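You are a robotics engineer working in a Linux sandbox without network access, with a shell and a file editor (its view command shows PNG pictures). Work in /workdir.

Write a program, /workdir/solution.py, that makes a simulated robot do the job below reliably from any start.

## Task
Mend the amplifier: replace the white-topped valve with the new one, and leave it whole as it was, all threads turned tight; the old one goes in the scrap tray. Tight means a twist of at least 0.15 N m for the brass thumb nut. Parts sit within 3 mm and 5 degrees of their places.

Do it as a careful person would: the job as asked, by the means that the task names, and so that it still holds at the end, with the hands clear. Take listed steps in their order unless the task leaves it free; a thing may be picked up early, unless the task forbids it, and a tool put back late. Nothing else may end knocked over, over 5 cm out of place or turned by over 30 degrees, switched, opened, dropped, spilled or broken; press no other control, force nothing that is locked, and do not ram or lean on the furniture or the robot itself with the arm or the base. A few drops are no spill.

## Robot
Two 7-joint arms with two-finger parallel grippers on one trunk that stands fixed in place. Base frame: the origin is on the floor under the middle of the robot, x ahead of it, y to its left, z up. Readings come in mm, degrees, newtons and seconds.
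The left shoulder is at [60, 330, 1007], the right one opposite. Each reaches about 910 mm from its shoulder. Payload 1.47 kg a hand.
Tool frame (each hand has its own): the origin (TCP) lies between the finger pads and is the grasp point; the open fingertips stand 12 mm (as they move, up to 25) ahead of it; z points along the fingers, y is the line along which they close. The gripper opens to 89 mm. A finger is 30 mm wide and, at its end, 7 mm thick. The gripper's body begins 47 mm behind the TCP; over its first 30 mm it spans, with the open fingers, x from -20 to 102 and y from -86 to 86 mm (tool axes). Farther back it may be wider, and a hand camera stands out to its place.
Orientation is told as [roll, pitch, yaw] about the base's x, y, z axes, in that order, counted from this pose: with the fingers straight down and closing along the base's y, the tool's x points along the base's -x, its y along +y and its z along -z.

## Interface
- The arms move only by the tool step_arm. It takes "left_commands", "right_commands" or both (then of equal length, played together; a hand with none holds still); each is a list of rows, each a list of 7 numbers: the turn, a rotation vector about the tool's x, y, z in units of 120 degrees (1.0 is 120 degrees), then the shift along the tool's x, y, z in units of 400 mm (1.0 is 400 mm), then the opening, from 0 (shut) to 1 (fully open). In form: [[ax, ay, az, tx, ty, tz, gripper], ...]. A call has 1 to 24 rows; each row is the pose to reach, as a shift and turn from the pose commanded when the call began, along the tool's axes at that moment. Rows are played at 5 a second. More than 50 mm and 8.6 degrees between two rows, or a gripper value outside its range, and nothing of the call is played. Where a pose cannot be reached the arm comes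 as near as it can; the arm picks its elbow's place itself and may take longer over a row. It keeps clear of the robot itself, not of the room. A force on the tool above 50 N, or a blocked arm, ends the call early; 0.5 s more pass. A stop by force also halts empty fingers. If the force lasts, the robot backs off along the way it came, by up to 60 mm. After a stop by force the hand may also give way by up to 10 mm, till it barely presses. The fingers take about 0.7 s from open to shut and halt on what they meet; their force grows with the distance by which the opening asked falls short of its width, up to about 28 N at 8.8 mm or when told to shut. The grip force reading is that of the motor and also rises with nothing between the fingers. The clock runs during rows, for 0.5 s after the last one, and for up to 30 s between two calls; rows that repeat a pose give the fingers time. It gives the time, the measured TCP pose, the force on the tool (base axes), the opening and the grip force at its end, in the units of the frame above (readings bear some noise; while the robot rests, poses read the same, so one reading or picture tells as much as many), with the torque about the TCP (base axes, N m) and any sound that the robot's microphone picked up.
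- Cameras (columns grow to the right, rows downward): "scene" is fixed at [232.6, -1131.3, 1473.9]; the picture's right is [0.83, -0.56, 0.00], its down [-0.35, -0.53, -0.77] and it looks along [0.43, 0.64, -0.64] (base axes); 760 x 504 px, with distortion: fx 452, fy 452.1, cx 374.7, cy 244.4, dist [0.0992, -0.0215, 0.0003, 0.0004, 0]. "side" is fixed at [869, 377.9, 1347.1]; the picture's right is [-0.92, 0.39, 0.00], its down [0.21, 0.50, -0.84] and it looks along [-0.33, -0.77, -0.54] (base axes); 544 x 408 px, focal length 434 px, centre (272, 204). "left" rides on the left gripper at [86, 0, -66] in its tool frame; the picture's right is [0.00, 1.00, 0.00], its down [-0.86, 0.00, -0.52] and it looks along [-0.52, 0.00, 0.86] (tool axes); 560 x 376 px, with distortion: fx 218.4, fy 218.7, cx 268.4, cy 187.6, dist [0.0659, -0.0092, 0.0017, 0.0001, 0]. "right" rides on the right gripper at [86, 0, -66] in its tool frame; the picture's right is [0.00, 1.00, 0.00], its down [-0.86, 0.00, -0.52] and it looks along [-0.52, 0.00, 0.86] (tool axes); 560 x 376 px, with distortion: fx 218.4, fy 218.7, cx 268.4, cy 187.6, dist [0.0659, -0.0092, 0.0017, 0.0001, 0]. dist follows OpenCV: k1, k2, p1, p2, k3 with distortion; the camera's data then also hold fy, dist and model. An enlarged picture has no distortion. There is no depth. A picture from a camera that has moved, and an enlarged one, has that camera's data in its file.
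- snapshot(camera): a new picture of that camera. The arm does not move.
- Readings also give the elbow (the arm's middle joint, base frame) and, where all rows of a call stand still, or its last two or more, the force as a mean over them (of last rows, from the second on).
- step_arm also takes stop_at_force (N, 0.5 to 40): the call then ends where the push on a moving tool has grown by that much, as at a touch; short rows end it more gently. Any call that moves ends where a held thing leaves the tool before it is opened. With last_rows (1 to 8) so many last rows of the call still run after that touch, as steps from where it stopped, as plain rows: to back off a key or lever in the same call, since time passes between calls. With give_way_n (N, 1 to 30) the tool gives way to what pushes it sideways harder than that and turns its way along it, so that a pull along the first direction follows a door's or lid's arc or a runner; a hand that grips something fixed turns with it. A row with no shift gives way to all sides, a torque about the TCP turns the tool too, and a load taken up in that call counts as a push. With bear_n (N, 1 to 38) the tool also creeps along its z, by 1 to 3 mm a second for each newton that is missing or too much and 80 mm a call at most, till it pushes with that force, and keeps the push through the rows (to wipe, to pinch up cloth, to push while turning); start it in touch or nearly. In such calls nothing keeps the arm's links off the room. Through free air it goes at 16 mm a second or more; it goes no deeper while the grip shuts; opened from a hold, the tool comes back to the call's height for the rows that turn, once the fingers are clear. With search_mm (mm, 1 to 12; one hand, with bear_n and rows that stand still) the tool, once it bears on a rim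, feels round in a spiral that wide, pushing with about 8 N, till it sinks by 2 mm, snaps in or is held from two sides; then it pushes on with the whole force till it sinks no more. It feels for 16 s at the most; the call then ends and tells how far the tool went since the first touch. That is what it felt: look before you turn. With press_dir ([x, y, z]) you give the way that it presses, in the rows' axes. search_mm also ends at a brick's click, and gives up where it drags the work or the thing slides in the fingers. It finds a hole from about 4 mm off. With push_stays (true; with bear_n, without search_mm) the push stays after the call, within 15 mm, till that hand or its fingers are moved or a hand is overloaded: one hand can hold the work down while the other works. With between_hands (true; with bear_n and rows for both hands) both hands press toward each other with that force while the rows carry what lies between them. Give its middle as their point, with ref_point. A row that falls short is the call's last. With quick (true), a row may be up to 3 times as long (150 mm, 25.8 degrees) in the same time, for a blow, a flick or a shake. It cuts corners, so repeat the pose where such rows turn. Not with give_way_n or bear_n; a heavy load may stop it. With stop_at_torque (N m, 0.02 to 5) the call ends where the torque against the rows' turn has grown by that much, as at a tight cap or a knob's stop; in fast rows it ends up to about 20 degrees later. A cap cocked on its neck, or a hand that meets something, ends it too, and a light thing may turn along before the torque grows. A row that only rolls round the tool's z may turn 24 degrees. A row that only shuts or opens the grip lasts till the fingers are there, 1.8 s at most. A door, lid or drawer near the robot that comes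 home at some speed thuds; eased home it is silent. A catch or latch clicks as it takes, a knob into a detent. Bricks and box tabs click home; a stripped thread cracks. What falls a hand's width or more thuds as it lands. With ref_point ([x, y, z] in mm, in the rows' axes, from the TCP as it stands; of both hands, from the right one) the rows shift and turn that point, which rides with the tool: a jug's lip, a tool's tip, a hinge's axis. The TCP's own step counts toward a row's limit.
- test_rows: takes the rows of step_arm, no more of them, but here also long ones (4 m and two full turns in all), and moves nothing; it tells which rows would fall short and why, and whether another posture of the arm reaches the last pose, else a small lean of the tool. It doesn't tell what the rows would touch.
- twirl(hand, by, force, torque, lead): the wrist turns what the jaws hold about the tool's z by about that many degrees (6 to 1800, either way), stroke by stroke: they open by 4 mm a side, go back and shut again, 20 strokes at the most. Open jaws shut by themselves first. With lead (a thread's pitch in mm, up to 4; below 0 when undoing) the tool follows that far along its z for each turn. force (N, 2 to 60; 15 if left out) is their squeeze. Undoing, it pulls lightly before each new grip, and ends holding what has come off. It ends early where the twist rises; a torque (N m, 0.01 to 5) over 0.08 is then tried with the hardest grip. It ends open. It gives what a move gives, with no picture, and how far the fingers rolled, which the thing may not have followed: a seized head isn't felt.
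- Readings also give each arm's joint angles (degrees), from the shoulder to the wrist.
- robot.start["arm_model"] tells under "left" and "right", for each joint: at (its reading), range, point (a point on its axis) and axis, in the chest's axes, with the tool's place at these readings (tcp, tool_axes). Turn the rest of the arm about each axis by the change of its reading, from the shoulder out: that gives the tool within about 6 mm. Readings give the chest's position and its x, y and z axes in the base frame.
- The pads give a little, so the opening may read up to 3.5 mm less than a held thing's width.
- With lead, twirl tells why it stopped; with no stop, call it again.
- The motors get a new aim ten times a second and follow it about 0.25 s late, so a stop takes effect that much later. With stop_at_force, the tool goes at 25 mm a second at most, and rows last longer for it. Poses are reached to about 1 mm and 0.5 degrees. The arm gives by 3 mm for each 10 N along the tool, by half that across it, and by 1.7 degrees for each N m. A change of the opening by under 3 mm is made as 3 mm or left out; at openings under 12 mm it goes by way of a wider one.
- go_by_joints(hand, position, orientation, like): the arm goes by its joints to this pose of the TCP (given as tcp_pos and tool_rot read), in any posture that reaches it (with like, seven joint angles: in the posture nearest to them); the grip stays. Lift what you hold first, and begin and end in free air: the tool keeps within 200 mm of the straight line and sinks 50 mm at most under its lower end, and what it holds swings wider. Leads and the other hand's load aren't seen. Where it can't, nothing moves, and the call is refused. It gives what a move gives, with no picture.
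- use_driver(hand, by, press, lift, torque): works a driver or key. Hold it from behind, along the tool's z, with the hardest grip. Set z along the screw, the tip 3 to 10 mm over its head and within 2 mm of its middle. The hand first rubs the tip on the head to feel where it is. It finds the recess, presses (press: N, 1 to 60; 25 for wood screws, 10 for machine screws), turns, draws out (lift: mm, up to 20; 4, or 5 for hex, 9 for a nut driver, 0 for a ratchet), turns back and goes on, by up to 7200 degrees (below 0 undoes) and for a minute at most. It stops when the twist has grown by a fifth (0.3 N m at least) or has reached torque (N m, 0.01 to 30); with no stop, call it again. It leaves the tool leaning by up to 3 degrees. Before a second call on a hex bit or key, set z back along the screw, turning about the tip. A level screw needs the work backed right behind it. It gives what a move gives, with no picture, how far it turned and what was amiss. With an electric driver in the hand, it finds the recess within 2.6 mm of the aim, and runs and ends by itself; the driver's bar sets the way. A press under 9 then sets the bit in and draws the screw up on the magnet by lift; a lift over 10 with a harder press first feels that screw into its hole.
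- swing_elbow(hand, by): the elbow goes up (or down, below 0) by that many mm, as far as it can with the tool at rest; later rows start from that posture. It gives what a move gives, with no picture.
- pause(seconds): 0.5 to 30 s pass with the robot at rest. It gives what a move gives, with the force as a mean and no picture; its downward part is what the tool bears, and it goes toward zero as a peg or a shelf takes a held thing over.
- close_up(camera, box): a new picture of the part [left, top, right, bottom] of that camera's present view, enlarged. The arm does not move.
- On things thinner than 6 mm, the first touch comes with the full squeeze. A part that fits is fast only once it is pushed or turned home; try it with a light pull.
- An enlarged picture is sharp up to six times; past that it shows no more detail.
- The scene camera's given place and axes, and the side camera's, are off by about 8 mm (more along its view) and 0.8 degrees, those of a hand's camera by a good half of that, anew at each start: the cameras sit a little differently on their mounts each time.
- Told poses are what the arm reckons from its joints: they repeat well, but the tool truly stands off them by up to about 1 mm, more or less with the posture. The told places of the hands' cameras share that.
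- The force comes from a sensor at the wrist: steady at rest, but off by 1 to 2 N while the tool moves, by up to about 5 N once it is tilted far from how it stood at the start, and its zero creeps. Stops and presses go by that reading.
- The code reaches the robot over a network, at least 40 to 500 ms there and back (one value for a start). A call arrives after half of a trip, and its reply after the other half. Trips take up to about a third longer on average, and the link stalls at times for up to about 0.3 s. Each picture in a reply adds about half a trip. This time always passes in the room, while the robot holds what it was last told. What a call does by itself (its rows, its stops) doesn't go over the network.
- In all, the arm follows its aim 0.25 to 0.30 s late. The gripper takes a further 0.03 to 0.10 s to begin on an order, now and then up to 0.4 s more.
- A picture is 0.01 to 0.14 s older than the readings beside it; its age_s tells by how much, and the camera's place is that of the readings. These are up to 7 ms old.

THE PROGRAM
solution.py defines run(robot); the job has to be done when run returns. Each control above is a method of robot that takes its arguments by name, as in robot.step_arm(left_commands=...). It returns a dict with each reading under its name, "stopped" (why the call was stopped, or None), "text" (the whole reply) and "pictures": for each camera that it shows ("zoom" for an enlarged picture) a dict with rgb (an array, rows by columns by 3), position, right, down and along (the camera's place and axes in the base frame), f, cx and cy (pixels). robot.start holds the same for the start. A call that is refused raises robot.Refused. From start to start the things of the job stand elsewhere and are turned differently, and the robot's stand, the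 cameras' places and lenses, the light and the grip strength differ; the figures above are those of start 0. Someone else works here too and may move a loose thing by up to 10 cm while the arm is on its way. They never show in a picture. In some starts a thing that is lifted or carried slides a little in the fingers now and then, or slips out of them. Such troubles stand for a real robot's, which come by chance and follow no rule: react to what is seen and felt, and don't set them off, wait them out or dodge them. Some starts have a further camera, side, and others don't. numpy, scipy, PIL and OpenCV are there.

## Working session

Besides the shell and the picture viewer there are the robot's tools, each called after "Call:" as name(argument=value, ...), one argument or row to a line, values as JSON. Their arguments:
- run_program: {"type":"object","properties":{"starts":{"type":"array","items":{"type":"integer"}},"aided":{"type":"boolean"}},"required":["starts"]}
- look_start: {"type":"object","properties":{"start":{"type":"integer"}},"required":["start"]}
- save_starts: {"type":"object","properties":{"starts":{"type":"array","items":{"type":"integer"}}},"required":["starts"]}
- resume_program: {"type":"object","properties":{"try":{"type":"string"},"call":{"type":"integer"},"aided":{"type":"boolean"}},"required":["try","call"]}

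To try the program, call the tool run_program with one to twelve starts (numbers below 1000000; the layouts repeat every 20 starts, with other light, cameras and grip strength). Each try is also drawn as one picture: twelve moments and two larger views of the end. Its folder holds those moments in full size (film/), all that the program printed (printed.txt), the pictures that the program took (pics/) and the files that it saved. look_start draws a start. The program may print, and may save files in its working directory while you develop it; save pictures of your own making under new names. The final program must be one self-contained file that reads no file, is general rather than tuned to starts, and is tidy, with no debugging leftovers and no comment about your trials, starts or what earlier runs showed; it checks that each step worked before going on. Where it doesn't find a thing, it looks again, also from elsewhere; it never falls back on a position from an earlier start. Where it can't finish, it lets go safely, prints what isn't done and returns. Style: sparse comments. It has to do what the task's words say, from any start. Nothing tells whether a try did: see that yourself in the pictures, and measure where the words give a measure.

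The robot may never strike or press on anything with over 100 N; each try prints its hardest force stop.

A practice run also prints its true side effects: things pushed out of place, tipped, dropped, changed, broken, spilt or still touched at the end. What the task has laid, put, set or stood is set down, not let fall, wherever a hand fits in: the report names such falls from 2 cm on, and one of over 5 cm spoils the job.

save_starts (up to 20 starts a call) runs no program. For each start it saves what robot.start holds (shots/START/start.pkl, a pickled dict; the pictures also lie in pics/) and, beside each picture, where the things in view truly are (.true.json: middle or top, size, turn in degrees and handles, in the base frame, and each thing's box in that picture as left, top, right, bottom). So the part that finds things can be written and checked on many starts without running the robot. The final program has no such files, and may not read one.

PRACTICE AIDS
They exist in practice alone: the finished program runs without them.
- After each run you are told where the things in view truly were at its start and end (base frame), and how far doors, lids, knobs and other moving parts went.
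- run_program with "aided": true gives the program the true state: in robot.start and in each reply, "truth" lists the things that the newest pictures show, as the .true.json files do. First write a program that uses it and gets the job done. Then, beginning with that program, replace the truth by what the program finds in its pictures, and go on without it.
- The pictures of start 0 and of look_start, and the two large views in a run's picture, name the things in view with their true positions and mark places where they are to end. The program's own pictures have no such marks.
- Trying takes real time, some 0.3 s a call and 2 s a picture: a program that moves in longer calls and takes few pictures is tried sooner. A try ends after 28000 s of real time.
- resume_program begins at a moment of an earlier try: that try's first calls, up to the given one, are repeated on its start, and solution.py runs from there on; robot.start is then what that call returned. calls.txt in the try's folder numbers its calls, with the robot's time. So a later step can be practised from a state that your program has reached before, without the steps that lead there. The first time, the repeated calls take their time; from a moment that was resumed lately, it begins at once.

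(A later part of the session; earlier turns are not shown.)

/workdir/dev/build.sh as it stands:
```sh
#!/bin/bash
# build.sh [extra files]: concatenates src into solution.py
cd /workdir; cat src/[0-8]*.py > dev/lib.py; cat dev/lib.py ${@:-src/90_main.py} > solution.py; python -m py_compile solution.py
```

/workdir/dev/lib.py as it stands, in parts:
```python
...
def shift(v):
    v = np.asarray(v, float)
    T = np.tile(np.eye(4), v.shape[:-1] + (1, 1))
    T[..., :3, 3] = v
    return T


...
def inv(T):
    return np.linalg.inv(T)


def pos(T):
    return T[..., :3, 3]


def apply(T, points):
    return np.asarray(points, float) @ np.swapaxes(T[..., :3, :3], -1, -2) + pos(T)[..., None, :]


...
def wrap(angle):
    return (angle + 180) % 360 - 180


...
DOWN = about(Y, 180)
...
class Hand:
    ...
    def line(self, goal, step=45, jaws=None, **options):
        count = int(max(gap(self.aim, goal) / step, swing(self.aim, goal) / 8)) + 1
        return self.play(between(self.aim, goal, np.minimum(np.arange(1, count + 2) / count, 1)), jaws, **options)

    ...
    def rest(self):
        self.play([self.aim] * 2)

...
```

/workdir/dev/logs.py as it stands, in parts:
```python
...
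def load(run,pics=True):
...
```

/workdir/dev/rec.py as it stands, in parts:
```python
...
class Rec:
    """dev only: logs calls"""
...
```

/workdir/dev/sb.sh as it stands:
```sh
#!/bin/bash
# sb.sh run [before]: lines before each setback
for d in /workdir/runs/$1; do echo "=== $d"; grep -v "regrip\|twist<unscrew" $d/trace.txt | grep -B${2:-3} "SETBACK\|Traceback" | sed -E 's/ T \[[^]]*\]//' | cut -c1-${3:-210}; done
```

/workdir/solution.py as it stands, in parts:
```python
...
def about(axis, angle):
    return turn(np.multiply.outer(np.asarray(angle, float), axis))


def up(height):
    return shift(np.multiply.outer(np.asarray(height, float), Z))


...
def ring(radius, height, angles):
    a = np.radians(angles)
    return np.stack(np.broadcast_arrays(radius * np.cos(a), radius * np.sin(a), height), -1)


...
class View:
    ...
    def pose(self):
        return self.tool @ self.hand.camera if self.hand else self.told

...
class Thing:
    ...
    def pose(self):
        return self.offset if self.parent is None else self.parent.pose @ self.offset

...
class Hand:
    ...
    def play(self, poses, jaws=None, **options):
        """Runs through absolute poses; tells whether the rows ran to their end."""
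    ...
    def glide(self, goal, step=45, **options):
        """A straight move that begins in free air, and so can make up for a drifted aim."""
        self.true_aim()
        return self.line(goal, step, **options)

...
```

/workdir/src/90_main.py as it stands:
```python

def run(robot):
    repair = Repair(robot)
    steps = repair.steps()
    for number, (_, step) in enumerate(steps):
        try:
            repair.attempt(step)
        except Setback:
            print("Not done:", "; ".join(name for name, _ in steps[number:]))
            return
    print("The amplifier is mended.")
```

```bash
cd /workdir; cat > dev/t_inhand.py <<'E'
import sys; sys.path.insert(0,'dev')
from logs import *; import lib as L; from lib import *
np.set_printoptions(precision=1, suppress=True, linewidth=170)
# t_inhand.py run name n0 n1 : truth of a thing relative to the acting hand
run,name,n0,n1=sys.argv[1],sys.argv[2],int(sys.argv[3]),int(sys.argv[4])
for n,nm,k,o,st,tag in load(run,False):
    if not(n0<=n<=n1) or 'clock' not in o: continue
    h = k.get('hand') or k.get('camera') or ('left' if 'left_commands' in k else 'right')
    if h+'_tcp_pos' not in o: continue
    T=shift(o[h+'_tcp_pos']); T[:3,:3]=Rotation.from_euler('xyz',o[h+'_tool_rot'],degrees=True).as_matrix()@DOWN[:3,:3]
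    c=[t for t in o.get('truth') or [] if t['name']==name]
    if c:
        t=min(c,key=lambda t:np.linalg.norm(np.array(t['centre'])-pos(T)))
        print(n,st[1][:10],st[2][:10],np.array(t['centre']),'yaw',t['yaw'],'tilt',t['tilt'],'in tool',apply(inv(T),[t['centre']])[0],'relyaw %.1f'%wrap(t['yaw']-o[h+'_tool_rot'][2]))
E
python dev/t_inhand.py 015_start17 valve 229 246; python dev/t_inhand.py 015_start17 "white-topped valve" 0 3;python dev/t_inhand.py 015_start16 valve 248 256; python dev/t_inhand.py 015_start16 "white-topped valve" 0 1; grep "# cal" runs/015*/trace.txt
```

```text
230 line glide [ 611. -258.  800.] yaw 142.0 tilt 0 in tool [ 2.4  0.9 72.6] relyaw 11.6
231 line glide [ 611. -258.  800.] yaw 142.0 tilt 0 in tool [ 2.6  0.7 32.7] relyaw 11.6
232 set_jaws take [ 611. -258.  800.] yaw 142.0 tilt 0 in tool [ 2.8  0.7 32.6] relyaw 11.6
233 line lift [ 611. -258.  844.] yaw 142.0 tilt 0 in tool [ 2.3  0.8 33.3] relyaw 11.6
234 detour travel [617. -50. 885.] yaw -55.0 tilt 0 in tool [ 0.8 -0.5 32.4] relyaw 11.3
235 line glide [667.  -2. 884.] yaw -55.0 tilt 0 in tool [ 0.7 -0.2 33. ] relyaw 11.3
237 line glide [668.  -1. 886.] yaw -55.0 tilt 1 in tool [ 1.3 -0.3 32.9] relyaw 11.3
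238 line glide [667.  -1. 863.] yaw -55.0 tilt 1 in tool [ 1.5 -0.4 33.2] relyaw 11.3
239 seat plug_in [667.  -1. 863.] yaw -55.0 tilt 1 in tool [ 1.5 -0.4 33. ] relyaw 11.3
240 line glide [667.  -1. 850.] yaw -55.0 tilt 1 in tool [ 1.5 -0.5 33.3] relyaw 11.3
241 seat plug_in [665.   1. 845.] yaw -53.0 tilt 5 in tool [ 1.1 -0.2 32.8] relyaw 12.2
242 line plug_in [665.   3. 844.] yaw -55.0 tilt 7 in tool [-0.2 -0.5 32.3] relyaw 11.5
243 line holds_fast [665.   4. 848.] yaw -55.0 tilt 8 in tool [ 0.2 -0.4 32.4] relyaw 11.3
244 set_jaws let_go [668.   7. 850.] yaw -36.0 tilt 11 in tool [ 2.6  3.4 26.4] relyaw 30.3
245 line glide [625.  57. 840.] yaw -54.0 tilt 0 in tool [ 65.1 -15.4  79.2] relyaw 12.3
0 <module> _run_code [667.  -2. 840.] yaw -54.0 tilt 0 in tool [-273.   548.   258.9] relyaw -54.1
1 detour travel [667.  -2. 840.] yaw -54.0 tilt 0 in tool [ 317.7 -329.1  305.5] relyaw 126.0
2 set_jaws calibrate [667.  -2. 840.] yaw -54.0 tilt 0 in tool [-281.3 -257.9  298.9] relyaw -54.0
3 detour travel [667.  -2. 840.] yaw -54.0 tilt 0 in tool [ -5.5 -17.  143.4] relyaw -96.7
248 line glide [ 638. -219.  800.] yaw -166.0 tilt 0 in tool [-6.6 -0.8 33.9] relyaw 12.6
249 set_jaws take [ 638. -220.  800.] yaw -166.0 tilt 0 in tool [-6.6  0.4 34.1] relyaw 12.0
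250 line lift [ 638. -220.  844.] yaw -166.0 tilt 0 in tool [-6.8  0.5 34.8] relyaw 12.1
251 detour travel [565. 179. 991.] yaw -105.0 tilt 1 in tool [-7.4 -0.6 38.5] relyaw 13.6
252 line glide [565. 180. 882.] yaw -105.0 tilt 1 in tool [-7.4 -0.6 38.2] relyaw 13.6
254 line glide [601. 181. 887.] yaw -106.0 tilt 1 in tool [-7.3 -0.2 38.5] relyaw 12.7
255 line glide [601. 181. 918.] yaw -105.0 tilt 1 in tool [-7.4  0.4 38.1] relyaw 13.6
0 <module> _run_code [599. 180. 840.] yaw -106.0 tilt 0 in tool [-278.2  176.1  351. ] relyaw -105.9
1 detour travel [599. 180. 840.] yaw -106.0 tilt 0 in tool [ 248.4 -511.4  306.2] relyaw 74.1
runs/015_start1/trace.txt:# cal right [ 2.65 -1.19  5.58] [-0.04  0.19 -0.  ] err [0.8 0.6 0. ] yaw -141.0/-141.0 tilt 0.0/0 13.8s
runs/015_start10/trace.txt:# cal right [ 3.9   4.59 -6.8 ] [-0.33  0.16 -0.07] err [-0.1  0.2  0. ] yaw -74.6/-75.0 tilt 0.0/0 13.4s
runs/015_start12/trace.txt:# cal left [-0.78  1.25  4.19] [-0.18  0.14  0.05] err [0.4 0.7 0. ] yaw -66.1/-66.0 tilt 0.0/0 13.7s
runs/015_start12/trace.txt:# cal right [ 0.63 -2.53  6.85] [ 0.27  0.09 -0.01] err [0.4 0.7 0. ] yaw -66.1/-66.0 tilt 0.0/0 11.9s
runs/015_start13/trace.txt:# cal right [0.83 0.98 1.8 ] [-0.16  0.19  0.03] err [-0.1  0.   0. ] yaw -90.2/-90.0 tilt 0.0/0 14.0s
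runs/015_start13/trace.txt:# cal left [ 2.37 -2.7   4.7 ] [0.06 0.2  0.02] err [-0.1  0.   0. ] yaw -90.2/-90.0 tilt 0.0/0 11.8s
runs/015_start15/trace.txt:# cal right [-3.94 -3.81 -5.12] [ 0.21 -0.49 -0.06] err [-0.2  0.2  0. ] yaw -58.7/-58.0 tilt 0.0/0 14.0s
runs/015_start15/trace.txt:# cal left [4.06 1.47 1.57] [0.02 0.34 0.04] err [-0.2  0.2  0. ] yaw -58.7/-58.0 tilt 0.0/0 11.6s
runs/015_start16/trace.txt:# cal left [ 0.66 -1.7  -3.25] [-0.16  0.26  0.1 ] err [-0.6  0.2  0. ] yaw -106.8/-106.0 tilt 0.0/0 14.2s
runs/015_start16/trace.txt:# cal right [-4.57  4.27  9.62] [-0.32 -0.01  0.02] err [-0.6  0.2  0. ] yaw -106.8/-106.0 tilt 0.0/0 13.1s
runs/015_start17/trace.txt:# cal left [-0.56 -0.27 -6.43] [ 0.09 -0.14 -0.06] err [-0.2 -0.1  0. ] yaw -54.3/-54.0 tilt 0.0/0 13.8s
runs/015_start17/trace.txt:# cal right [-2.01 -1.94 -7.98] [ 0.05 -0.03  0.06] err [-0.2 -0.1  0. ] yaw -54.3/-54.0 tilt 0.0/0 12.4s
runs/015_start2/trace.txt:# cal right [-1.57  3.4   4.98] [-0.36 -0.12 -0.01] err [-0.7  0.9  0. ] yaw -82.0/-82.0 tilt 0.0/0 13.8s
runs/015_start5/trace.txt:# cal right [-0.89  4.74  0.7 ] [-0.39 -0.    0.02] err [-0.1  0.7  0. ] yaw -110.8/-111.0 tilt 0.0/0 14.1s
runs/015_start5/trace.txt:# cal left [-0.72 -3.79 -0.23] [ 0.22  0.04 -0.01] err [-0.1  0.7  0. ] yaw -110.8/-111.0 tilt 0.0/0 12.2s
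runs/015_start6/trace.txt:# cal left [ 2.21  0.94 -6.84] [-0.05  0.1  -0.01] err [-0.1  0.   0. ] yaw -103.9/-104.0 tilt 0.0/0 14.0s
runs/015_start6/trace.txt:# cal right [ 1.16  3.07 -8.64] [-0.2   0.09  0.04] err [-0.1  0.   0. ] yaw -103.9/-104.0 tilt 0.0/0 13.6s
runs/015_start8/trace.txt:# cal right [ 2.6  -0.77  4.03] [-0.04  0.13 -0.03] err [0.  0.4 0. ] yaw -109.8/-110.0 tilt 0.0/0 13.7s
runs/015_start8/trace.txt:# cal left [1.46 3.   4.12] [-0.15  0.15 -0.02] err [0.  0.4 0. ] yaw -109.8/-110.0 tilt 0.0/0 13.4s
runs/015_start9/trace.txt:# cal right [ 0.56 -1.93 -7.67] [0.04 0.22 0.11] err [ 0.2 -0.2  0. ] yaw -115.6/-115.0 tilt 0.0/0 14.5s
```

```bash
cd /workdir; dev/sb.sh 015_start12 5 200; dev/sb.sh 015_start9 3; grep -n "heard" runs/015_start12/trace.txt | cut -c1-60,150-300
```

```text
=== /workdir/runs/015_start12
# fit socket reach 7 sup 1.00 moved [-0.4 -0.1  0. ]  0.1s
# fit held new valve sup 0.71 moved [-0.   0.1  0.2] [0.  1.1 0. ] err [-0.2  1.1  0.6] y -> err [-0.3  1.   0.4] yaw -66.1/-65.0 tilt 1.2/1
# fit held new valve sup 0.87 moved [0.  0.  4.2] [  0.  -10.6   0. ] err [-0.2  1.1  0.6] y -> err [ 0.4 -0.5 -3.1] yaw -66.1/-65.0 tilt 10.5/1
231 542 step_ l glide<travel<carry<aim_at<plug_in [678.2 148.1 922.3] [0.0 34.4 114.0] F [0.4 0.4 -1.1] o 28.8  
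# held new valve err [ 0.7 -1.4 -3.3] yaw -66.2/-65.0 tilt 0.2/11
# SETBACK the new valve slid in the fingers
--
# fit first nut reach 7 sup 0.80 moved [ 0.1 -0.4  0. ] err [-0.7  0.5  0.5] yaw -15.0/-70.0 tilt 0.0/0 0.1s
348 809 step_ l glide<take<fetch<screw_on [629.3 -30.2 806.2] [0.1 0.0 75.1] F [0.0 0.2 0.1] o 34.0  
349 812 step_ l glide<take<fetch<screw_on [629.5 -30.4 766.5] [0.2 0.0 75.1] F [0.0 0.1 0.2] o 34.0 {'_force': 6} 
350 813 step_ l set_jaws<take<fetch<screw_on [629.4 -30.4 766.6] [0.2 0.0 75.1] F [-0.1 0.1 0.2] o 24.0  
351 815 step_ l lift<fetch<screw_on [629.3 -30.2 811.2] [0.2 0.0 75.1] F [0.0 0.0 -0.2] o 0.0  stopped in row 5 (left hand): the held thing left the tool
# SETBACK the first nut was not carried safely
=== /workdir/runs/015_start9
165:151 370 step_ l lift<fetch<scrap [682.3 138.4 919.4] [-0
```

```bash
cd /workdir; grep -B12 -A8 "'_force': 27" runs/015_start12/trace.txt | cut -c1-250; for r in runs/01[2-5]_start*; do echo $r; grep -B2 -A1 "'_force': 27" $r/trace.txt | grep -v "^#" | sed -E 's/step_ . [a-z_<]* //' | cut -c1-200; done 2>/dev/null | grep -B1 -A3 "^[0-9]" | grep -v "^--" | tail -50; grep -B3 -A3 REFUSED runs/015_start9/trace.txt runs/015_start12/trace.txt | cut -c1-260
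```

```text
255 599 step_ l lift<fetch<plug_in [682.9 -151.6 880.1] [0.6 23.2 154.3] F [0.6 -0.4 -0.9] T [0.01 0.03 0.01] o 28.5  
256 603 go_by l travel<overlook<aim_at<plug_in [646.6 71.6 920.4] [0.3 24.0 101.8] F [0.4 0.6 -1.0] T [-0.17 0.04 0.0] o 28.5  
257 604 step_ l glide<travel<overlook<aim_at<plug_in [646.7 142.1 920.3] [0.2 24.0 101.9] F [0.5 0.4 -0.7] T [-0.12 0.06 -0.02] o 28.5  
# fit socket reach 7 sup 1.00 moved [ 0.1 -0.1  0. ]  0.1s
# fit held new valve sup 0.81 moved [-0.3  0.   0.2] [-0.  1. -0.] err [-0.3  0.9  0. ] y -> err [-0.4  1.1 -0.3] yaw -66.1/-67.0 tilt 1.0/1
# fit held new valve sup 0.90 moved [-1.1 -0.2  6. ] [-0.  -9.2  0. ] err [-0.3  0.9  0. ] y -> err [ 0.1 -0.5 -5.9] yaw -66.3/-67.0 tilt 9.2/1
259 607 step_ l glide<travel<carry<aim_at<plug_in [682.2 141.2 920.3] [0.3 23.1 102.0] F [0.3 0.3 -0.7] T [-0.09 0.04 0.01] o 28.5  
# held new valve err [-0.1  1.7 -0.3] yaw -66.0/-67.0 tilt 0.1/0
260 609 step_ l glide<seat<plug_in [682.4 141.1 898.7] [0.3 23.1 102.0] F [0.4 0.4 -0.7] T [-0.1 0.04 0.01] o 28.5  
261 610 step_ l seat<plug_in [682.5 141.1 898.9] [0.3 23.1 101.9] F [0.4 0.3 -0.6] T [-0.09 0.05 0.01] o 28.5  
262 612 step_ l glide<seat<plug_in [682.9 140.9 884.4] [0.3 23.1 102.0] F [0.6 0.6 -2.5] T [-0.09 0.03 -0.01] o 28.5 {'_force': 4} stopped in row 6 (left hand): force
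263 623 step_ l seat<plug_in [685.9 140.7 880.2] [2.4 23.1 102.3] F [0.0 0.2 -0.2] T [-0.13 0.03 0.01] o 28.5 {'bear_n': 6, 'rch_mm': 3} the left tool went since the first touch: [3.1, -0.2, -5.7] | stopped in row 2 (left hand): it sank and bears aga
264 627 step_ l plug_in [687.1 139.4 878.1] [2.4 23.3 102.2] F [-0.2 -0.1 0.4] T [-0.25 0.04 0.0] o 28.5 {'_force': 27} stopped in row 14 (left hand): force
265 628 step_ l holds_fast<plug_in [686.0 139.9 878.3] [2.2 23.5 102.1] F [1.9 -1.0 -1.1] T [-0.33 -0.1 0.0] o 28.5 {'_force': 4} stopped in row 3 (left hand): force
266 630 step_ l set_jaws<let_go<plug_in [685.7 140.6 878.3] [2.5 23.0 102.2] F [0.4 0.5 -0.3] T [-0.12 0.05 0.01] o 43.2  
267 631 step_ l glide<let_go<plug_in [682.9 159.3 919.9] [2.5 23.0 102.3] F [0.3 0.3 -0.3] T [-0.09 0.03 0.01] o 43.2  
# let go ('socket', '') ('new valve', 'err [-1.9  0.3 -3. ] yaw -66.1/-68.0 tilt 0.0/2')
# fit new valve reach 7 sup 0.88 moved [1.2 1.6 0. ] err [-0.7  1.9 -3. ] yaw -66.1/-68.0 tilt 0.8/2 0.1s
# ===== put the bar back
# route bar 3.8 ('left', 'lean 10', array([-0., -3., 16.]), 'goal', array([668., 169., 890.]), 'tilt 0') 0.1s
269 634 step_ l glide<travel<take<fetch<refit_bar [683.4 159.3 990.5] [2.4 23.0 102.3] F [0.2 0.4 -0.3] T [-0.12 0.05 0.01] o 43.2  
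runs/013_start3
203 392 [639.1 -279.8 881.5] [-0.2 -0.1 -104.7] F [-0.7 0.1 -0.4] T [-0.02 -0.01 0.0] o 28.5 {'_force': 4} stopped in row 6 (right hand): force
204 409 [639.5 -279.0 876.9] [-0.7 -0.7 -103.7] F [0.8 -2.6 5.7] T [-0.21 -0.01 0.01] o 28.5 {'bear_n': 6, 'rch_mm': 3} the right tool went since the first touch: [-0.1, 0.7, -6.1]
205 413 [641.1 -279.3 872.1] [-0.8 -0.2 -104.7] F [-2.4 -0.4 1.2] T [0.03 0.09 0.02] o 28.5 {'_force': 27} heard: snap | stopped in row 14 (right hand): force
206 414 [640.9 -279.3 872.1] [-0.7 -0.2 -104.7] F [-0.8 -0.2 -1.1] T [0.04 0.05 0.02] o 28.5 {'_force': 4} stopped in row 4 (right hand): force
runs/013_start4
runs/013_start7
runs/014_start1
runs/015_start10
216 464 [703.4 -429.8 882.9] [-0.4 8.1 -98.7] F [-0.5 0.7 -0.1] T [-0.03 0.09 0.01] o 28.3 {'_force': 4} stopped in row 6 (right hand): force
217 481 [704.2 -431.8 877.9] [-1.2 8.2 -100.0] F [-3.3 -0.1 6.8] T [-0.08 0.4 0.03] o 28.3 {'bear_n': 6, 'rch_mm': 3} the right tool went since the first touch: [0.6, -2.1, -6.0]
218 485 [705.0 -430.7 872.8] [-1.3 8.2 -99.0] F [-0.8 0.1 1.8] T [-0.05 0.14 0.01] o 28.3 {'_force': 27} heard: snap | stopped in row 14 (right hand): force
219 486 [704.9 -430.7 872.8] [-1.2 8.2 -99.0] F [0.2 0.2 -0.9] T [-0.07 0.1 0.03] o 28.3 {'_force': 4} stopped in row 4 (right hand): force
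runs/015_start12
262 612 [682.9 140.9 884.4] [0.3 23.1 102.0] F [0.6 0.6 -2.5] T [-0.09 0.03 -0.01] o 28.5 {'_force': 4} stopped in row 6 (left hand): force
263 623 [685.9 140.7 880.2] [2.4 23.1 102.3] F [0.0 0.2 -0.2] T [-0.13 0.03 0.01] o 28.5 {'bear_n': 6, 'rch_mm': 3} the left tool went since the first touch: [3.1, -0.2, -5.7] | stopped in row 2 (left
264 627 [687.1 139.4 878.1] [2.4 23.3 102.2] F [-0.2 -0.1 0.4] T [-0.25 0.04 0.0] o 28.5 {'_force': 27} stopped in row 14 (left hand): force
265 628 [686.0 139.9 878.3] [2.2 23.5 102.1] F [1.9 -1.0 -1.1] T [-0.33 -0.1 0.0] o 28.5 {'_force': 4} stopped in row 3 (left hand): force
runs/015_start13
runs/015_start15
runs/015_start16
212 500 [598.6 176.5 882.7] [-0.3 16.1 -113.1] F [0.2 0.5 -1.8] T [-0.07 -0.08 -0.02] o 28.9 {'_force': 4} stopped in row 6 (right hand): force
213 518 [598.1 175.5 879.8] [0.2 17.0 -112.4] F [1.9 1.2 6.8] T [0.0 -0.17 -0.03] o 28.9 {'bear_n': 6, 'rch_mm': 3} the right tool went since the first touch: [-0.8, -1.0, -3.2]
214 521 [598.4 176.0 874.1] [0.1 17.5 -113.0] F [-6.7 -6.3 27.8] T [-0.24 0.22 -0.02] o 28.9 {'_force': 27} heard: snap
215 523 [598.4 176.0 874.1] [0.1 17.5 -112.9] F [-2.8 -2.8 19.0] T [-0.04 0.01 -0.01] o 28.9 {'_force': 4} 
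runs/015_start17
240 570 [667.7 -1.6 883.3] [0.2 -1.1 -66.3] F [0.5 0.2 -0.1] T [-0.06 0.11 0.01] o 28.5 {'_force': 4} stopped in row 6 (right hand): force
241 587 [664.9 1.0 877.8] [0.5 -2.0 -65.2] F [4.3 -2.9 6.0] T [-0.28 -0.13 -0.01] o 28.5 {'bear_n': 6, 'rch_mm': 3} the right tool went since the first touch: [-3.0, 2.7, -4.8]
242 590 [664.7 3.9 876.3] [0.7 -1.3 -66.5] F [1.0 0.8 -0.2] T [0.17 0.18 -0.08] o 28.5 {'_force': 27} stopped in row 14 (right hand): force
243 592 [664.6 4.6 880.4] [1.0 -1.6 -66.3] F [-1.3 0.7 3.1] T [-0.06 0.17 0.0] o 28.5 {'_force': 4} stopped in row 4 (right hand): force
runs/015_start2
runs/015_start5
runs/015_start6
205 444 [648.0 58.7 884.7] [-0.3 7.7 -122.0] F [-0.5 0.4 0.1] T [-0.06 -0.03 0.0] o 28.4 {'_force': 4} stopped in row 6 (right hand): force
206 462 [647.3 58.8 878.9] [0.2 7.9 -122.9] F [0.9 0.0 5.1] T [-0.01 -0.12 0.0] o 28.4 {'bear_n': 6, 'rch_mm': 3} the right tool went since the first touch: [-0.7, -0.1, -5.7]
207 465 [648.5 60.7 874.0] [0.3 8.4 -122.1] F [-1.1 -0.6 1.2] T [0.04 -0.05 0.02] o 28.4 {'_force': 27} heard: snap | stopped in row 12 (right hand): force
208 466 [648.5 60.7 874.0] [0.2 8.3 -122.1] F [-1.3 -0.5 -0.9] T [-0.04 0.03 0.03] o 28.4 {'_force': 4} stopped in row 4 (right hand): force
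runs/015_start8
runs/015_start9
189 420 [527.6 -445.3 883.9] [-0.2 -0.7 76.2] F [-0.1 0.5 -0.8] T [-0.03 -0.01 0.0] o 28.4 {'_force': 4} stopped in row 6 (right hand): force
190 431 [529.9 -444.2 878.0] [1.5 -0.2 76.0] F [-0.6 0.4 0.2] T [-0.02 -0.03 0.01] o 28.4 {'bear_n': 6, 'rch_mm': 3} the right tool went since the first touch: [2.4, 1.2, -5.7] | stopped in row 2 (rig
191 434 [530.8 -444.6 872.7] [1.6 -0.2 76.0] F [-0.9 0.0 0.0] T [0.0 -0.03 0.01] o 28.4 {'_force': 27} heard: snap | stopped in row 12 (right hand): force
192 436 [530.3 -444.6 872.7] [1.2 -0.3 76.0] F [-0.5 0.0 -0.6] T [0.02 -0.06 0.01] o 28.4 {'_force': 4} stopped in row 3 (right hand): force
runs/015_start9/trace.txt-238 514 step_ r twist<tighten<screw_on [577.8 -338.2 923.3] [0.0 -0.4 -65.2] F [-3.6 1.3 -1.3] T [0.02 0.05 0.01] o 22.9  
runs/015_start9/trace.txt-239 515 step_ r twist<tighten<screw_on [577.9 -338.4 923.1] [-0.2 -0.1 -68.2] F [-4.0 2.4 -0.2] T [0.02 0.09 0.0] o 22.9  
runs/015_start9/trace.txt-240 516 step_ r twist<tighten<screw_on [577.9 -338.4 923.1] [0.0 -0.1 -71.2] F [-4.0 1.4 -0.8] T [-0.02 0.06 -0.01] o 22.9  
runs/015_start9/trace.txt:# REFUSED step_arm row 1 steps farther than a row can; nothing moved
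runs/015_start9/trace.txt-242 518 step_ r set_jaws<recover [578.6 -338.7 922.7] [0.0 -0.1 -71.2] F [-0.1 0.3 -0.7] T [-0.05 -0.04 0.01] o 34.8  
runs/015_start9/trace.txt-243 519 step_ r glide<recover [579.6 -338.9 952.5] [0.0 -0.1 -71.2] F [0.0 0.2 -1.0] T [-0.03 -0.01 0.0] o 34.8  
runs/015_start9/trace.txt-# strokes right lean 0 (np.float64(56.0), np.float64(352.0)) 0.6s
--
runs/015_start12/trace.txt-151 370 step_ l lift<fetch<scrap [682.3 138.4 919.4] [-0.1 10.1 114.0] F [0.1 0.2 -0.5] T [-0.04 0.02 0.01] o 28.8  heard: pop
runs/015_start12/trace.txt-152 373 step_ l glide<travel<overlook<aim_at<scrap [682.0 138.7 1030.3] [-0.1 10.1 114.0] F [0.3 0.1 -0.5] T [-0.04 0.05 0.01] o 28.8  
runs/015_start12/trace.txt-153 374 step_ l glide<travel<overlook<aim_at<scrap [681.9 138.5 1064.1] [0.0 10.1 114.0] F [0.3 0.1 -0.7] T [-0.04 0.04 0.01] o 28.8  
runs/015_start12/trace.txt:# REFUSED go_by_joints it found no way there; nothing moved
runs/015_start12/trace.txt-155 377 go_by l travel<overlook<aim_at<scrap [690.2 319.5 971.4] [29.2 -9.6 -161.9] F [0.4 0.5 -0.8] T [-0.16 0.06 0.02] o 28.8  
runs/015_start12/trace.txt-156 379 go_by l travel<overlook<aim_at<scrap [648.4 512.4 907.5] [-0.2 -52.3 -63.3] F [0.7 0.3 -1.5] T [-0.2 0.01 -0.05] o 28.8  
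runs/015_start12/trace.txt-157 381 step_ l glide<travel<overlook<aim_at<scrap [648.7 512.4 837.6] [0.0 -52.2 -63.6] F [0.8 0.2 -1.4] T [-0.2 0.01 -0.04] o 28.8  
--
runs/015_start12/trace.txt-172 408 step_ r set_jaws<take<fetch<stand<plug_in [553.2 -151.6 771.8] [-0.2 -26.2 89.5] F [-0.1 -0.1 0.0] T [0.01 -0.03 -0.02] o 28.8  
runs/015_start12/trace.txt-173 410 step_ r lift<fetch<stand<plug_in [553.1 -151.5 816.3] [-0.2 -26.2 89.5] F [0.1 -0.2 -0.7] T [0.03 0.01 -0.01] o 28.8  
runs/015_start12/trace.txt-174 412 step_ r glide<travel<overlook<aim_at<into_holder [552.8 -151.5 851.4] [-0.2 -26.2 89.5] F [-0.1 -0.1 -0.4] T [-0.01 -0.03 -0.03] o 28.8  
runs/015_start12/trace.txt:# REFUSED go_by_joints it found no way there; nothing moved
runs/015_start12/trace.txt-176 415 go_by r travel<overlook<aim_at<into_holder<stand [613.7 -153.0 823.4] [-28.9 14.9 134.3] F [-0.7 -0.1 -0.9] T [0.04 -0.11 -0.01] o 28.8  
runs/015_start12/trace.txt-177 417 go_by r travel<overlook<aim_at<into_holder<stand [595.4 -85.8 892.0] [0.2 65.1 -164.3] F [-0.5 0.1 -0.5] T [0.03 -0.07 -0.05] o 28.8  
runs/015_start12/trace.txt-178 418 step_ r glide<travel<overlook<aim_at<into_holder<sta [595.2 -85.7 856.8] [0.1 65.0 -164.4] F [-0.6 0.0 -0.6] T [0.04 -0.08 -0.01] o 28.8  
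--
runs/015_start12/trace.txt-414 954 step_ l twist<tighten<screw_on [702.5 94.0 915.7] [0.2 0.2 138.8] F [1.6 -3.3 -0.1] T [-0.05 -0.01 0.15] o 22.8  
runs/015_start12/trace.txt-415 955 step_ l twist<tighten<screw_on [702.5 94.0 915.7] [0.2 0.2 136.1] F [1.1 -3.3 -0.1] T [-0.02 -0.02 0.17] o 22.8  
runs/015_start12/trace.txt-416 957 step_ l twist<tighten<screw_on [702.4 94.0 915.7] [0.2 0.2 133.0] F [1.6 -3.3 -0.1] T [-0.02 0.04 0.16] o 22.8  
runs/015_start12/trace.txt:# REFUSED step_arm row 1 steps farther than a row can; nothing moved
runs/015_start12/trace.txt-418 958 step_ l set_jaws<recover [702.7 95.6 916.7] [0.2 0.3 132.4] F [0.0 -0.1 -0.1] T [0.03 0.0 0.0] o 34.8  
runs/015_start12/trace.txt-419 960 step_ l glide<recover [702.5 95.3 946.4] [0.2 0.3 132.4] F [-0.1 0.0 -0.1] T [0.0 -0.02 -0.01] o 34.8  
runs/015_start12/trace.txt-# strokes left lean 0 (np.float64(348.0), np.float64(644.0)) 0.6s
```

```bash
cd /workdir; cp solution.py /tmp/sol_dev.py; cat > dev/x_ins.py <<'E'

def run(robot):
    R = Rec(robot); h = Hand(R, HAND, lambda hand=None: []); h.jaws = 0
    T0 = h.pose; z0 = T0[2, 3] - 23
    def tv():
        c = [t for t in R.truth if t['name'] == 'valve']; t = min(c, key=lambda t: np.linalg.norm(np.array(t['centre']) - pos(h.pose)))
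        return '%s y%s t%s' % (t['centre'], t['yaw'], t['tilt'])
    c = np.array(CENTRE)
    for dx, dy, dyaw in TRIALS:
        T = shift([dx, dy, 0]) @ shift(c) @ about(Z, dyaw) @ shift(-c) @ T0
        h.glide(T); h.play([h.aim]); h.glide(up(-30) @ T, step=4, stop_at_force=4)
        out = ['h %.1f' % (h.pose[2, 3] - z0), tv()]
        if h.pose[2, 3] - z0 > 7:
            h.play([h.aim] * 5, bear_n=10, press_dir=(-h.aim[2, :3]).tolist())
            out += ['10N h %.1f' % (h.pose[2, 3] - z0), h.force]
        if h.pose[2, 3] - z0 > 7:
            B = up(h.pose[2, 3] - T[2, 3]) @ T
            a = np.arange(0, 720, 36.)
            P = shift(ring(np.interp(a, [0, 330, 400, 720], [1.2, 1.5, 2.5, 2.5]), 0, a)) @ B
            h.play(np.concatenate([P, [B] * 3]), bear_n=8, press_dir=(-h.aim[2, :3]).tolist())
            out += ['wiggle h %.1f' % (h.pose[2, 3] - z0), h.force, pos(h.pose) - pos(B), tv()]
        print((dx, dy, dyaw), *out)
        h.glide(up(T0[2, 3] - h.pose[2, 3]) @ h.pose, step=8)
E
cat > dev/opt_x.py <<'E'
HAND='right'; CENTRE=[667,-1.5,0]
TRIALS=[(0,0,0),(0,-1,0),(1,0,0),(-1,0,0),(0,1,0),(0,0,3),(0,0,-3),(0,0,6),(0,0,-6),(0,0,10),(0,0,-10),(2,0,0),(0,-2,0),(-2,0,0),(0,2,0),(3,0,0),(0,3,0),(0,0,0)]
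E
dev/build.sh dev/rec.py dev/x_ins.py dev/opt_x.py
```

```text
(no output)
```

Call:
resume_program(
  try="015_start17",
  call=239,
  aided=true,
)

```text
start 17: the program ran to its end; ended at 732 s after 98 calls; force stops 0; side effects: poweramp valve b is still touched; picture: runs/016_start17/film.png
truly, at the start (base frame, mm): valve power amplifier middle [679.0, 51.0, 821.0], turned -54.0 degrees; retaining bar middle [646.0, 27.0, 884.0], turned -54.0 degrees; valve middle [625.0, 57.0, 840.0], turned -54.0 degrees; valve middle [533.0, -357.0, 755.0], turned 50.0 degrees; brass thumb nut middle [599.0, 94.0, 897.0], turned -54.0 degrees; brass thumb nut middle [694.0, -39.0, 897.0], turned -54.0 degrees; white-topped valve middle [667.0, -2.0, 840.0], turned -54.0 degrees; poweramp scrap top [658.0, 396.0, 744.0], turned -87.0 degrees
truly, at the end (base frame, mm): valve power amplifier middle [679.0, 51.0, 821.0], turned -54.0 degrees; retaining bar middle [730.0, -350.0, 746.0], turned 45.0 degrees; valve middle [625.0, 57.0, 840.0], turned -54.0 degrees; valve middle [668.0, -2.0, 854.0], turned -53.0 degrees; brass thumb nut middle [730.0, 271.0, 746.0], turned 29.0 degrees; brass thumb nut middle [751.0, -190.0, 746.0], turned -83.0 degrees; white-topped valve middle [661.0, 391.0, 759.0], turned 54.0 degrees; poweramp scrap top [658.0, 396.0, 744.0], turned -87.0 degrees; power amplifier level knob middle [646.0, -62.0, 771.0], turned to 100.0 degrees (shut 0.0, open 270.0); power amplifier presence knob middle [672.0, -98.0, 771.0], turned to 100.0 degrees (shut 0.0, open 270.0); amplifier leaflet middle [956.0, 14.0, 873.0], turned -89.0 degrees; valve holder middle [610.0, -257.0, 752.0], turned -80.0 degrees; scrap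 tray middle [658.0, 396.0, 755.0], turned -87.0 degrees
truly, parts that move: power amplifier level knob turns from 0 (shut) to 270 (open) degrees: 100 at the start, 100 to 100 on the way, 100 at the end; power amplifier presence knob turns from 0 (shut) to 270 (open) degrees: 100 at the start, 100 to 100 on the way, 100 at the end
(0, 0, 0) h 10.5 [667.0, -1.0, 851.0] y-55.0 t1 10N h 6.0 [-1.5 -0.9  6.6]
(0, -1, 0) h 7.8 [667.0, -1.0, 848.0] y-55.0 t1 10N h 5.5 [-2.  -1.2  8.2]
(1, 0, 0) h 10.1 [667.0, -1.0, 850.0] y-55.0 t1 10N h 5.8 [-2.5 -1.7  7.6]
(-1, 0, 0) h 8.1 [667.0, -1.0, 848.0] y-54.0 t1 10N h 5.3 [-1.3 -0.8  9.2]
(0, 1, 0) h 10.7 [667.0, 0.0, 851.0] y-54.0 t2 10N h 5.9 [-1.2 -1.   5.7]
(0, 0, 3) h 10.9 [667.0, 0.0, 851.0] y-51.0 t1 10N h 6.7 [-1.6 -1.   6. ]
(0, 0, -3) h 11.2 [667.0, -1.0, 851.0] y-57.0 t1 10N h 6.0 [-1.3 -0.6  6.1]
(0, 0, 6) h 7.7 [667.0, -1.0, 848.0] y-48.0 t1 10N h 5.6 [-3.  -1.8  9.1]
(0, 0, -6) h 10.6 [667.0, -1.0, 851.0] y-60.0 t1 10N h 5.9 [-1.3 -0.3  6. ]
(0, 0, 10) h 8.6 [667.0, -1.0, 849.0] y-44.0 t1 10N h 7.9 [-2.3 -1.   9.9] wiggle h 7.6 [-1.6 -0.1  7.4] [-0.34  0.36 -0.3 ] [667.0, -1.0, 848.0] y-44.0 t1
(0, 0, -10) h 10.0 [667.0, -1.0, 850.0] y-64.0 t1 10N h 8.1 [-1.4 -0.3  8.3] wiggle h 7.9 [0.  0.4 7.3] [-0.24  0.03 -0.2 ] [667.0, -1.0, 848.0] y-64.0 t1
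(2, 0, 0) h 11.8 [669.0, -1.0, 852.0] y-54.0 t1 10N h 6.0 [-3.3 -1.2  6.3]
(0, -2, 0) h 10.9 [667.0, -2.0, 849.0] y-53.0 t0 10N h 8.3 [-1.7 -0.5  8.4] wiggle h 7.9 [-1.4  0.8  7.5] [ 0.7  0.5 -0.4] [668.0, -2.0, 845.0] y-54.0 t0
(-2, 0, 0) h 11.2 [666.0, -2.0, 849.0] y-53.0 t1 10N h 8.3 [-1.  -1.8  8.7] wiggle h 7.9 [ 1.1 -0.9  7.1] [ 1.5 -0.1 -0.4] [667.0, -1.0, 845.0] y-53.0 t1
(0, 2, 0) h 14.4 [668.0, 0.0, 852.0] y-53.0 t1 10N h 13.1 [-3.8 -2.7  9.3] wiggle h 8.7 [-2.6 -2.5  6.2] [-0.7 -0.9 -4.4] [667.0, 0.0, 846.0] y-53.0 t2
(3, 0, 0) h 15.3 [670.0, -2.0, 853.0] y-54.0 t3 10N h 15.3 [-1.3 -0.5  9.6] wiggle h 8.4 [-3.5  0.4  7. ] [-1.7  0.5 -6.9] [668.0, -1.0, 846.0] y-53.0 t1
(0, 3, 0) h 14.1 [668.0, 1.0, 852.0] y-53.0 t2 10N h 15.1 [-1.8 -0.2 10.2] wiggle h 8.0 [-2.  -1.   8.5] [-0.9 -1.1 -7.1] [667.0, 0.0, 846.0] y-53.0 t3
(0, 0, 0) h 13.3 [667.0, 0.0, 851.0] y-53.0 t2 10N h 8.4 [-2.1 -0.4  6.5] wiggle h 8.0 [-2.6  0.5  7.6] [-0.2  0.5 -0.4] [667.0, -1.0, 846.0] y-53.0 t2
```

```bash
cd /workdir; cat > dev/x_ins.py <<'E'

def run(robot):
    R = Rec(robot); h = Hand(R, HAND, lambda hand=None: []); h.jaws = 0
    T0 = h.pose; z0 = T0[2, 3] - 23
    def tv():
        c = [t for t in R.truth if t['name'] == 'valve']; t = min(c, key=lambda t: np.linalg.norm(np.array(t['centre']) - pos(h.pose)))
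        return '%s y%s t%s' % (t['centre'], t['yaw'], t['tilt'])
    c = np.array(CENTRE)
    for dx, dy, dyaw in TRIALS:
        T = shift([dx, dy, 0]) @ shift(c) @ about(Z, dyaw) @ shift(-c) @ T0
        h.glide(T); h.play([h.aim]); h.glide(up(-30) @ T, step=4, stop_at_force=4)
        out = ['h %.1f' % (h.pose[2, 3] - z0), tv()]
        dn = (-h.aim[2, :3]).tolist()
        h.play([h.aim] * 5, bear_n=10, press_dir=dn)
        out += ['10N h %.1f' % (h.pose[2, 3] - z0), h.force]
        if h.pose[2, 3] - z0 > 7:
            B = up(h.pose[2, 3] - T[2, 3]) @ T
            a = np.arange(0, 720, 36.)
            P = shift(ring(np.interp(a, [0, 330, 400, 720], [1.2, 1.5, 2.5, 2.5]), 0, a)) @ B
            h.play(np.concatenate([P, [B] * 3]), bear_n=8, press_dir=dn)
            out += ['wiggle h %.1f' % (h.pose[2, 3] - z0), h.force, pos(h.pose) - pos(B), tv()]
        h.play([h.aim] * 8, bear_n=30, press_dir=dn)
        out += ['30N h %.1f' % (h.pose[2, 3] - z0), h.force, 'snap' in h.text, tv()]
        h.rest(); out += ['rest', h.force]
        h.play([h.aim] * 5, bear_n=5, press_dir=h.aim[2, :3].tolist())
        out += ['pull h %.1f' % (h.pose[2, 3] - z0), h.force, 'pop' in h.text]
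        print((dx, dy, dyaw), *out)
        h.line(up(T0[2, 3] - h.pose[2, 3] + 15) @ h.pose, step=8)
E
cat > dev/opt_x.py <<'E'
HAND='left'; CENTRE=[682,142,0]
TRIALS=[(0,0,0),(0,-1.5,0),(1.5,0,0),(-1.5,0,0),(0,1.5,4),(3,0,0),(0,0,0)]
E
dev/build.sh dev/rec.py dev/x_ins.py dev/opt_x.py; python dev/t_inhand.py 015_start12 valve 259 261;python dev/t_inhand.py 015_start12 "white-topped valve" 0 0
```

```text
259 line glide [683. 135. 885.] yaw -67.0 tilt 0 in tool [-8.1  0.3 34.9] relyaw -169.0
260 line glide [683. 135. 863.] yaw -67.0 tilt 0 in tool [-8.4  0.5 35.2] relyaw -169.0
261 seat plug_in [684. 135. 863.] yaw -67.0 tilt 0 in tool [-8.3 -0.4 35.5] relyaw -168.9
0 <module> _run_code [683. 136. 840.] yaw -66.0 tilt 0 in tool [-219.8  130.   254.8] relyaw -65.9
```

Call:
resume_program(
  try="015_start12",
  call=261,
  aided=true,
)

```text
start 12: the program ran to its end; ended at 745 s after 62 calls; force stops 0; side effects: poweramp valve b is still touched; picture: runs/017_start12/film.png
truly, at the start (base frame, mm): valve power amplifier middle [705.0, 185.0, 821.0], turned -66.0 degrees; retaining bar middle [668.0, 169.0, 884.0], turned -66.0 degrees; valve middle [654.0, 202.0, 840.0], turned -66.0 degrees; valve middle [554.0, -137.0, 755.0], turned -6.0 degrees; brass thumb nut middle [635.0, 244.0, 897.0], turned -66.0 degrees; brass thumb nut middle [702.0, 94.0, 897.0], turned -66.0 degrees; white-topped valve middle [683.0, 136.0, 840.0], turned -66.0 degrees; poweramp scrap top [657.0, 496.0, 744.0], turned -123.0 degrees; power amplifier level knob middle [650.0, 82.0, 771.0], turned to 100.0 degrees (shut 0.0, open 270.0); power amplifier presence knob middle [669.0, 41.0, 771.0], turned to 100.0 degrees (shut 0.0, open 270.0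); valve holder middle [682.0, -152.0, 752.0], turned -65.0 degrees
truly, at the end (base frame, mm): valve power amplifier middle [705.0, 185.0, 821.0], turned -66.0 degrees; retaining bar middle [690.0, 710.0, 746.0], turned 0.0 degrees; valve middle [654.0, 202.0, 840.0], turned -66.0 degrees; valve middle [684.0, 147.0, 881.0], turned -26.0 degrees; brass thumb nut middle [690.0, 630.0, 746.0], turned 38.0 degrees; brass thumb nut middle [630.0, -31.0, 746.0], turned -70.0 degrees; white-topped valve middle [664.0, 494.0, 759.0], turned -148.0 degrees; poweramp scrap top [657.0, 496.0, 744.0], turned -123.0 degrees; power amplifier level knob middle [651.0, 82.0, 771.0], turned to 100.0 degrees (shut 0.0, open 270.0); power amplifier presence knob middle [669.0, 41.0, 771.0], turned to 100.0 degrees (shut 0.0, open 270.0); valve holder middle [682.0, -152.0, 752.0], turned -65.0 degrees; amplifier leaflet middle [992.0, 0.0, 873.0], turned -96.0 degrees; scrap tray middle [657.0, 496.0, 755.0], turned -123.0 degrees
truly, parts that move: power amplifier level knob turns from 0 (shut) to 270 (open) degrees: 100 at the start, 100 to 100 on the way, 100 at the end; power amplifier presence knob turns from 0 (shut) to 270 (open) degrees: 100 at the start, 100 to 100 on the way, 100 at the end
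(0, 0, 0) h 23.0 [685.0, 135.0, 845.0] y-68.0 t3 10N h 22.9 [-3.   1.1 10.1] wiggle h 22.8 [-1.5  0.4  6.6] [ 0.  -0.2 -0.1] [685.0, 135.0, 845.0] y-68.0 t3 30N h 17.9 [-13.6   4.1  29.2] True [686.0, 135.0, 840.0] y-68.0 t3 rest [-13.6   4.1  29.3] pull h 18.2 [ 4.4 -1.4 -7.9] False
(0, -1.5, 0) h 23.1 [685.0, 135.0, 845.0] y-68.0 t3 10N h 23.1 [-4.4  1.9 10.5] wiggle h 22.5 [-3.2  1.4  7.6] [ 0.6 -0.6 -0.6] [686.0, 134.0, 845.0] y-67.0 t4 30N h 21.1 [-9.3  0.4 28.9] False [687.0, 131.0, 844.0] y-65.0 t8 rest [-9.1  0.2 28.9] pull h 23.2 [ 3.  -1.8 -4.6] False
(1.5, 0, 0) h 29.1 [686.0, 137.0, 852.0] y-65.0 t6 10N h 29.0 [-2.7  0.6 10.1] wiggle h 29.0 [-0.9 -0.5  6.9] [ 0.3 -0.7  0. ] [687.0, 136.0, 852.0] y-65.0 t6 30N h 26.8 [-5.6 -4.2 28.3] False [688.0, 132.0, 851.0] y-63.0 t12 rest [-5.6 -4.3 28.2] pull h 32.4 [ 0.4  0.3 -0.9] False
(-1.5, 0, 0) h 27.0 [683.0, 138.0, 852.0] y-63.0 t13 10N h 27.0 [-1.5 -0.5  9.5] wiggle h 27.3 [ 0.5 -1.3  7.4] [-0.1 -0.2  0.3] [683.0, 139.0, 852.0] y-63.0 t13 30N h 24.2 [-1.8 -7.3 28. ] False [685.0, 132.0, 850.0] y-62.0 t19 rest [-1.8 -7.3 28. ] pull h 26.3 [ 0.3  0.4 -0.9] False
(0, 1.5, 4) h 16.2 [685.0, 143.0, 843.0] y-58.0 t21 10N h 16.1 [-3.1  3.8  9.5] wiggle h 16.1 [-0.2  1.9  7.1] [ 1.42 -1.35  0.  ] [686.0, 141.0, 843.0] y-58.0 t24 30N h 12.6 [-3.  -4.4 28.7] False [688.0, 134.0, 842.0] y-56.0 t35 rest [-2.7 -4.9 28.3] pull h 15.1 [ 0.2  0.3 -1.1] False
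(3, 0, 0) h 12.3 [687.0, 142.0, 842.0] y-59.0 t37 10N h 12.3 [-0.4  0.1  9.3] wiggle h 1.7 [0.9 5.4 5.6] [  0.8   5.5 -10.6] [687.0, 149.0, 832.0] y-58.0 t43 30N h -17.3 [ 3.   7.4 22. ] False [694.0, 152.0, 819.0] y-53.0 t69 rest [ 4.9  5.9 19.6] pull h -10.0 [ 0.5  0.5 -0.8] False
(0, 0, 0) h -7.9 [683.0, 146.0, 830.0] y-51.0 t72 10N h -16.9 [-1.3  1.7  9.4] 30N h -24.3 [ 1.2  4.2 26.2] False [693.0, 149.0, 819.0] y-23.0 t83 rest [ 1.2  4.3 26. ] pull h -20.1 [ 0.2  0.4 -1. ] False
```

```bash
cd /workdir; sed -n 257,265p runs/015_start12/calls.txt | cut -c1-150; sed -i 's/h.rest(); out += \[.rest., h.force\]/pass/' dev/x_ins.py;  sed -i 's/^TRIALS=.*/TRIALS=[(0,0,0),(0,-1.5,0),(1.5,0,0),(-1.5,0,0),(0,1.5,4),(0,0,0),(3,0,0),(0,0,0)]/' dev/opt_x.py; dev/build.sh dev/rec.py dev/x_ins.py dev/opt_x.py
```

```text
257 607.2 s step_arm
258 608.8 s step_arm
259 609.8 s step_arm
260 611.8 s step_arm
261 623.1 s step_arm
262 626.7 s step_arm
263 628.2 s step_arm
264 629.6 s step_arm
265 631.4 s step_arm
```

Call:
resume_program(
  try="015_start12",
  call=259,
  aided=true,
)

```text
start 12: the program ran to its end; ended at 718 s after 58 calls; force stops 0; side effects: poweramp valve b is still touched; picture: runs/018_start12/film.png
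truly, at the start (base frame, mm): valve power amplifier middle [705.0, 185.0, 821.0], turned -66.0 degrees; retaining bar middle [668.0, 169.0, 884.0], turned -66.0 degrees; valve middle [654.0, 202.0, 840.0], turned -66.0 degrees; valve middle [554.0, -137.0, 755.0], turned -6.0 degrees; brass thumb nut middle [635.0, 244.0, 897.0], turned -66.0 degrees; brass thumb nut middle [702.0, 94.0, 897.0], turned -66.0 degrees; white-topped valve middle [683.0, 136.0, 840.0], turned -66.0 degrees; poweramp scrap top [657.0, 496.0, 744.0], turned -123.0 degrees; power amplifier level knob middle [650.0, 82.0, 771.0], turned to 100.0 degrees (shut 0.0, open 270.0); power amplifier presence knob middle [669.0, 41.0, 771.0], turned to 100.0 degrees (shut 0.0, open 270.0); valve holder middle [682.0, -152.0, 752.0], turned -65.0 degrees
truly, at the end (base frame, mm): valve power amplifier middle [705.0, 185.0, 821.0], turned -66.0 degrees; retaining bar middle [690.0, 710.0, 746.0], turned 0.0 degrees; valve middle [654.0, 202.0, 840.0], turned -66.0 degrees; valve middle [683.0, 136.0, 887.0], turned -65.0 degrees; brass thumb nut middle [690.0, 630.0, 746.0], turned 38.0 degrees; brass thumb nut middle [630.0, -31.0, 746.0], turned -70.0 degrees; white-topped valve middle [664.0, 494.0, 759.0], turned -148.0 degrees; poweramp scrap top [657.0, 496.0, 744.0], turned -123.0 degrees; power amplifier level knob middle [651.0, 82.0, 771.0], turned to 100.0 degrees (shut 0.0, open 270.0); power amplifier presence knob middle [669.0, 41.0, 771.0], turned to 100.0 degrees (shut 0.0, open 270.0); valve holder middle [682.0, -152.0, 752.0], turned -65.0 degrees; amplifier leaflet middle [992.0, 0.0, 873.0], turned -96.0 degrees; scrap tray middle [657.0, 496.0, 755.0], turned -123.0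 degrees
truly, parts that move: power amplifier level knob turns from 0 (shut) to 270 (open) degrees: 100 at the start, 100 to 100 on the way, 100 at the end; power amplifier presence knob turns from 0 (shut) to 270 (open) degrees: 100 at the start, 100 to 100 on the way, 100 at the end
(0, 0, 0) h 10.5 [683.0, 135.0, 850.0] y-68.0 t1 10N h 5.9 [-3.4  1.6  7.8] 30N h -0.4 [-10.9   3.9  29. ] True [685.0, 135.0, 840.0] y-68.0 t3 pull h -0.1 [ 4.4 -1.  -7. ] False
(0, -1.5, 0) h 8.2 [683.0, 135.0, 849.0] y-67.0 t2 10N h 5.0 [-2.9  2.7  9.3] 30N h 2.3 [-8.7  1.4 29.3] False [685.0, 132.0, 844.0] y-66.0 t6 pull h 6.3 [ 2.6 -1.4 -2.5] False
(1.5, 0, 0) h 11.1 [685.0, 137.0, 853.0] y-66.0 t5 10N h 11.1 [-3.1  0.8 10. ] wiggle h 5.4 [-0.1 -2.4  5.2] [-0.7 -3.3 -5.7] [684.0, 133.0, 847.0] y-66.0 t4 30N h -1.4 [-11.6   1.8  29.1] True [685.0, 134.0, 841.0] y-66.0 t4 pull h -1.4 [ 4.6 -1.9 -8.1] False
(-1.5, 0, 0) h 7.4 [682.0, 136.0, 849.0] y-66.0 t0 10N h 3.8 [-0.8 -0.3  7.4] 30N h -2.8 [-9.4  3.1 29.8] True [684.0, 136.0, 840.0] y-66.0 t0 pull h -2.4 [ 7.2 -1.9 -8.4] False
(0, 1.5, 4) h 9.0 [683.0, 137.0, 851.0] y-61.0 t2 10N h 4.1 [-4.5  0.9  7.2] 30N h -2.9 [-13.8   2.8  29.3] True [684.0, 136.0, 840.0] y-61.0 t1 pull h -2.8 [ 4.4 -2.6 -7.4] False
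(0, 0, 0) h 6.6 [683.0, 136.0, 849.0] y-65.0 t0 10N h 3.0 [-3.1  1.6  6.8] 30N h -3.3 [-12.5   3.9  29.7] True [684.0, 135.0, 840.0] y-65.0 t2 pull h -3.0 [ 4.8 -1.4 -7.8] False
(3, 0, 0) h 9.5 [687.0, 136.0, 853.0] y-65.0 t0 10N h 9.5 [-1.5  1.   9.5] wiggle h 9.2 [ 0.6 -1.   7.5] [ 0.5 -1.3 -0.3] [687.0, 135.0, 853.0] y-65.0 t0 30N h 9.1 [-5.7  0.5 29.3] False [688.0, 134.0, 853.0] y-65.0 t2 pull h 13.2 [ 0.2  0.3 -0.9] False
(0, 0, 0) h 5.1 [684.0, 135.0, 849.0] y-65.0 t1 10N h 2.0 [-2.2  0.3  8. ] 30N h -4.2 [-12.2   3.7  29.2] True [684.0, 135.0, 840.0] y-65.0 t1 pull h -3.9 [ 4.8 -1.8 -7.2] False
```

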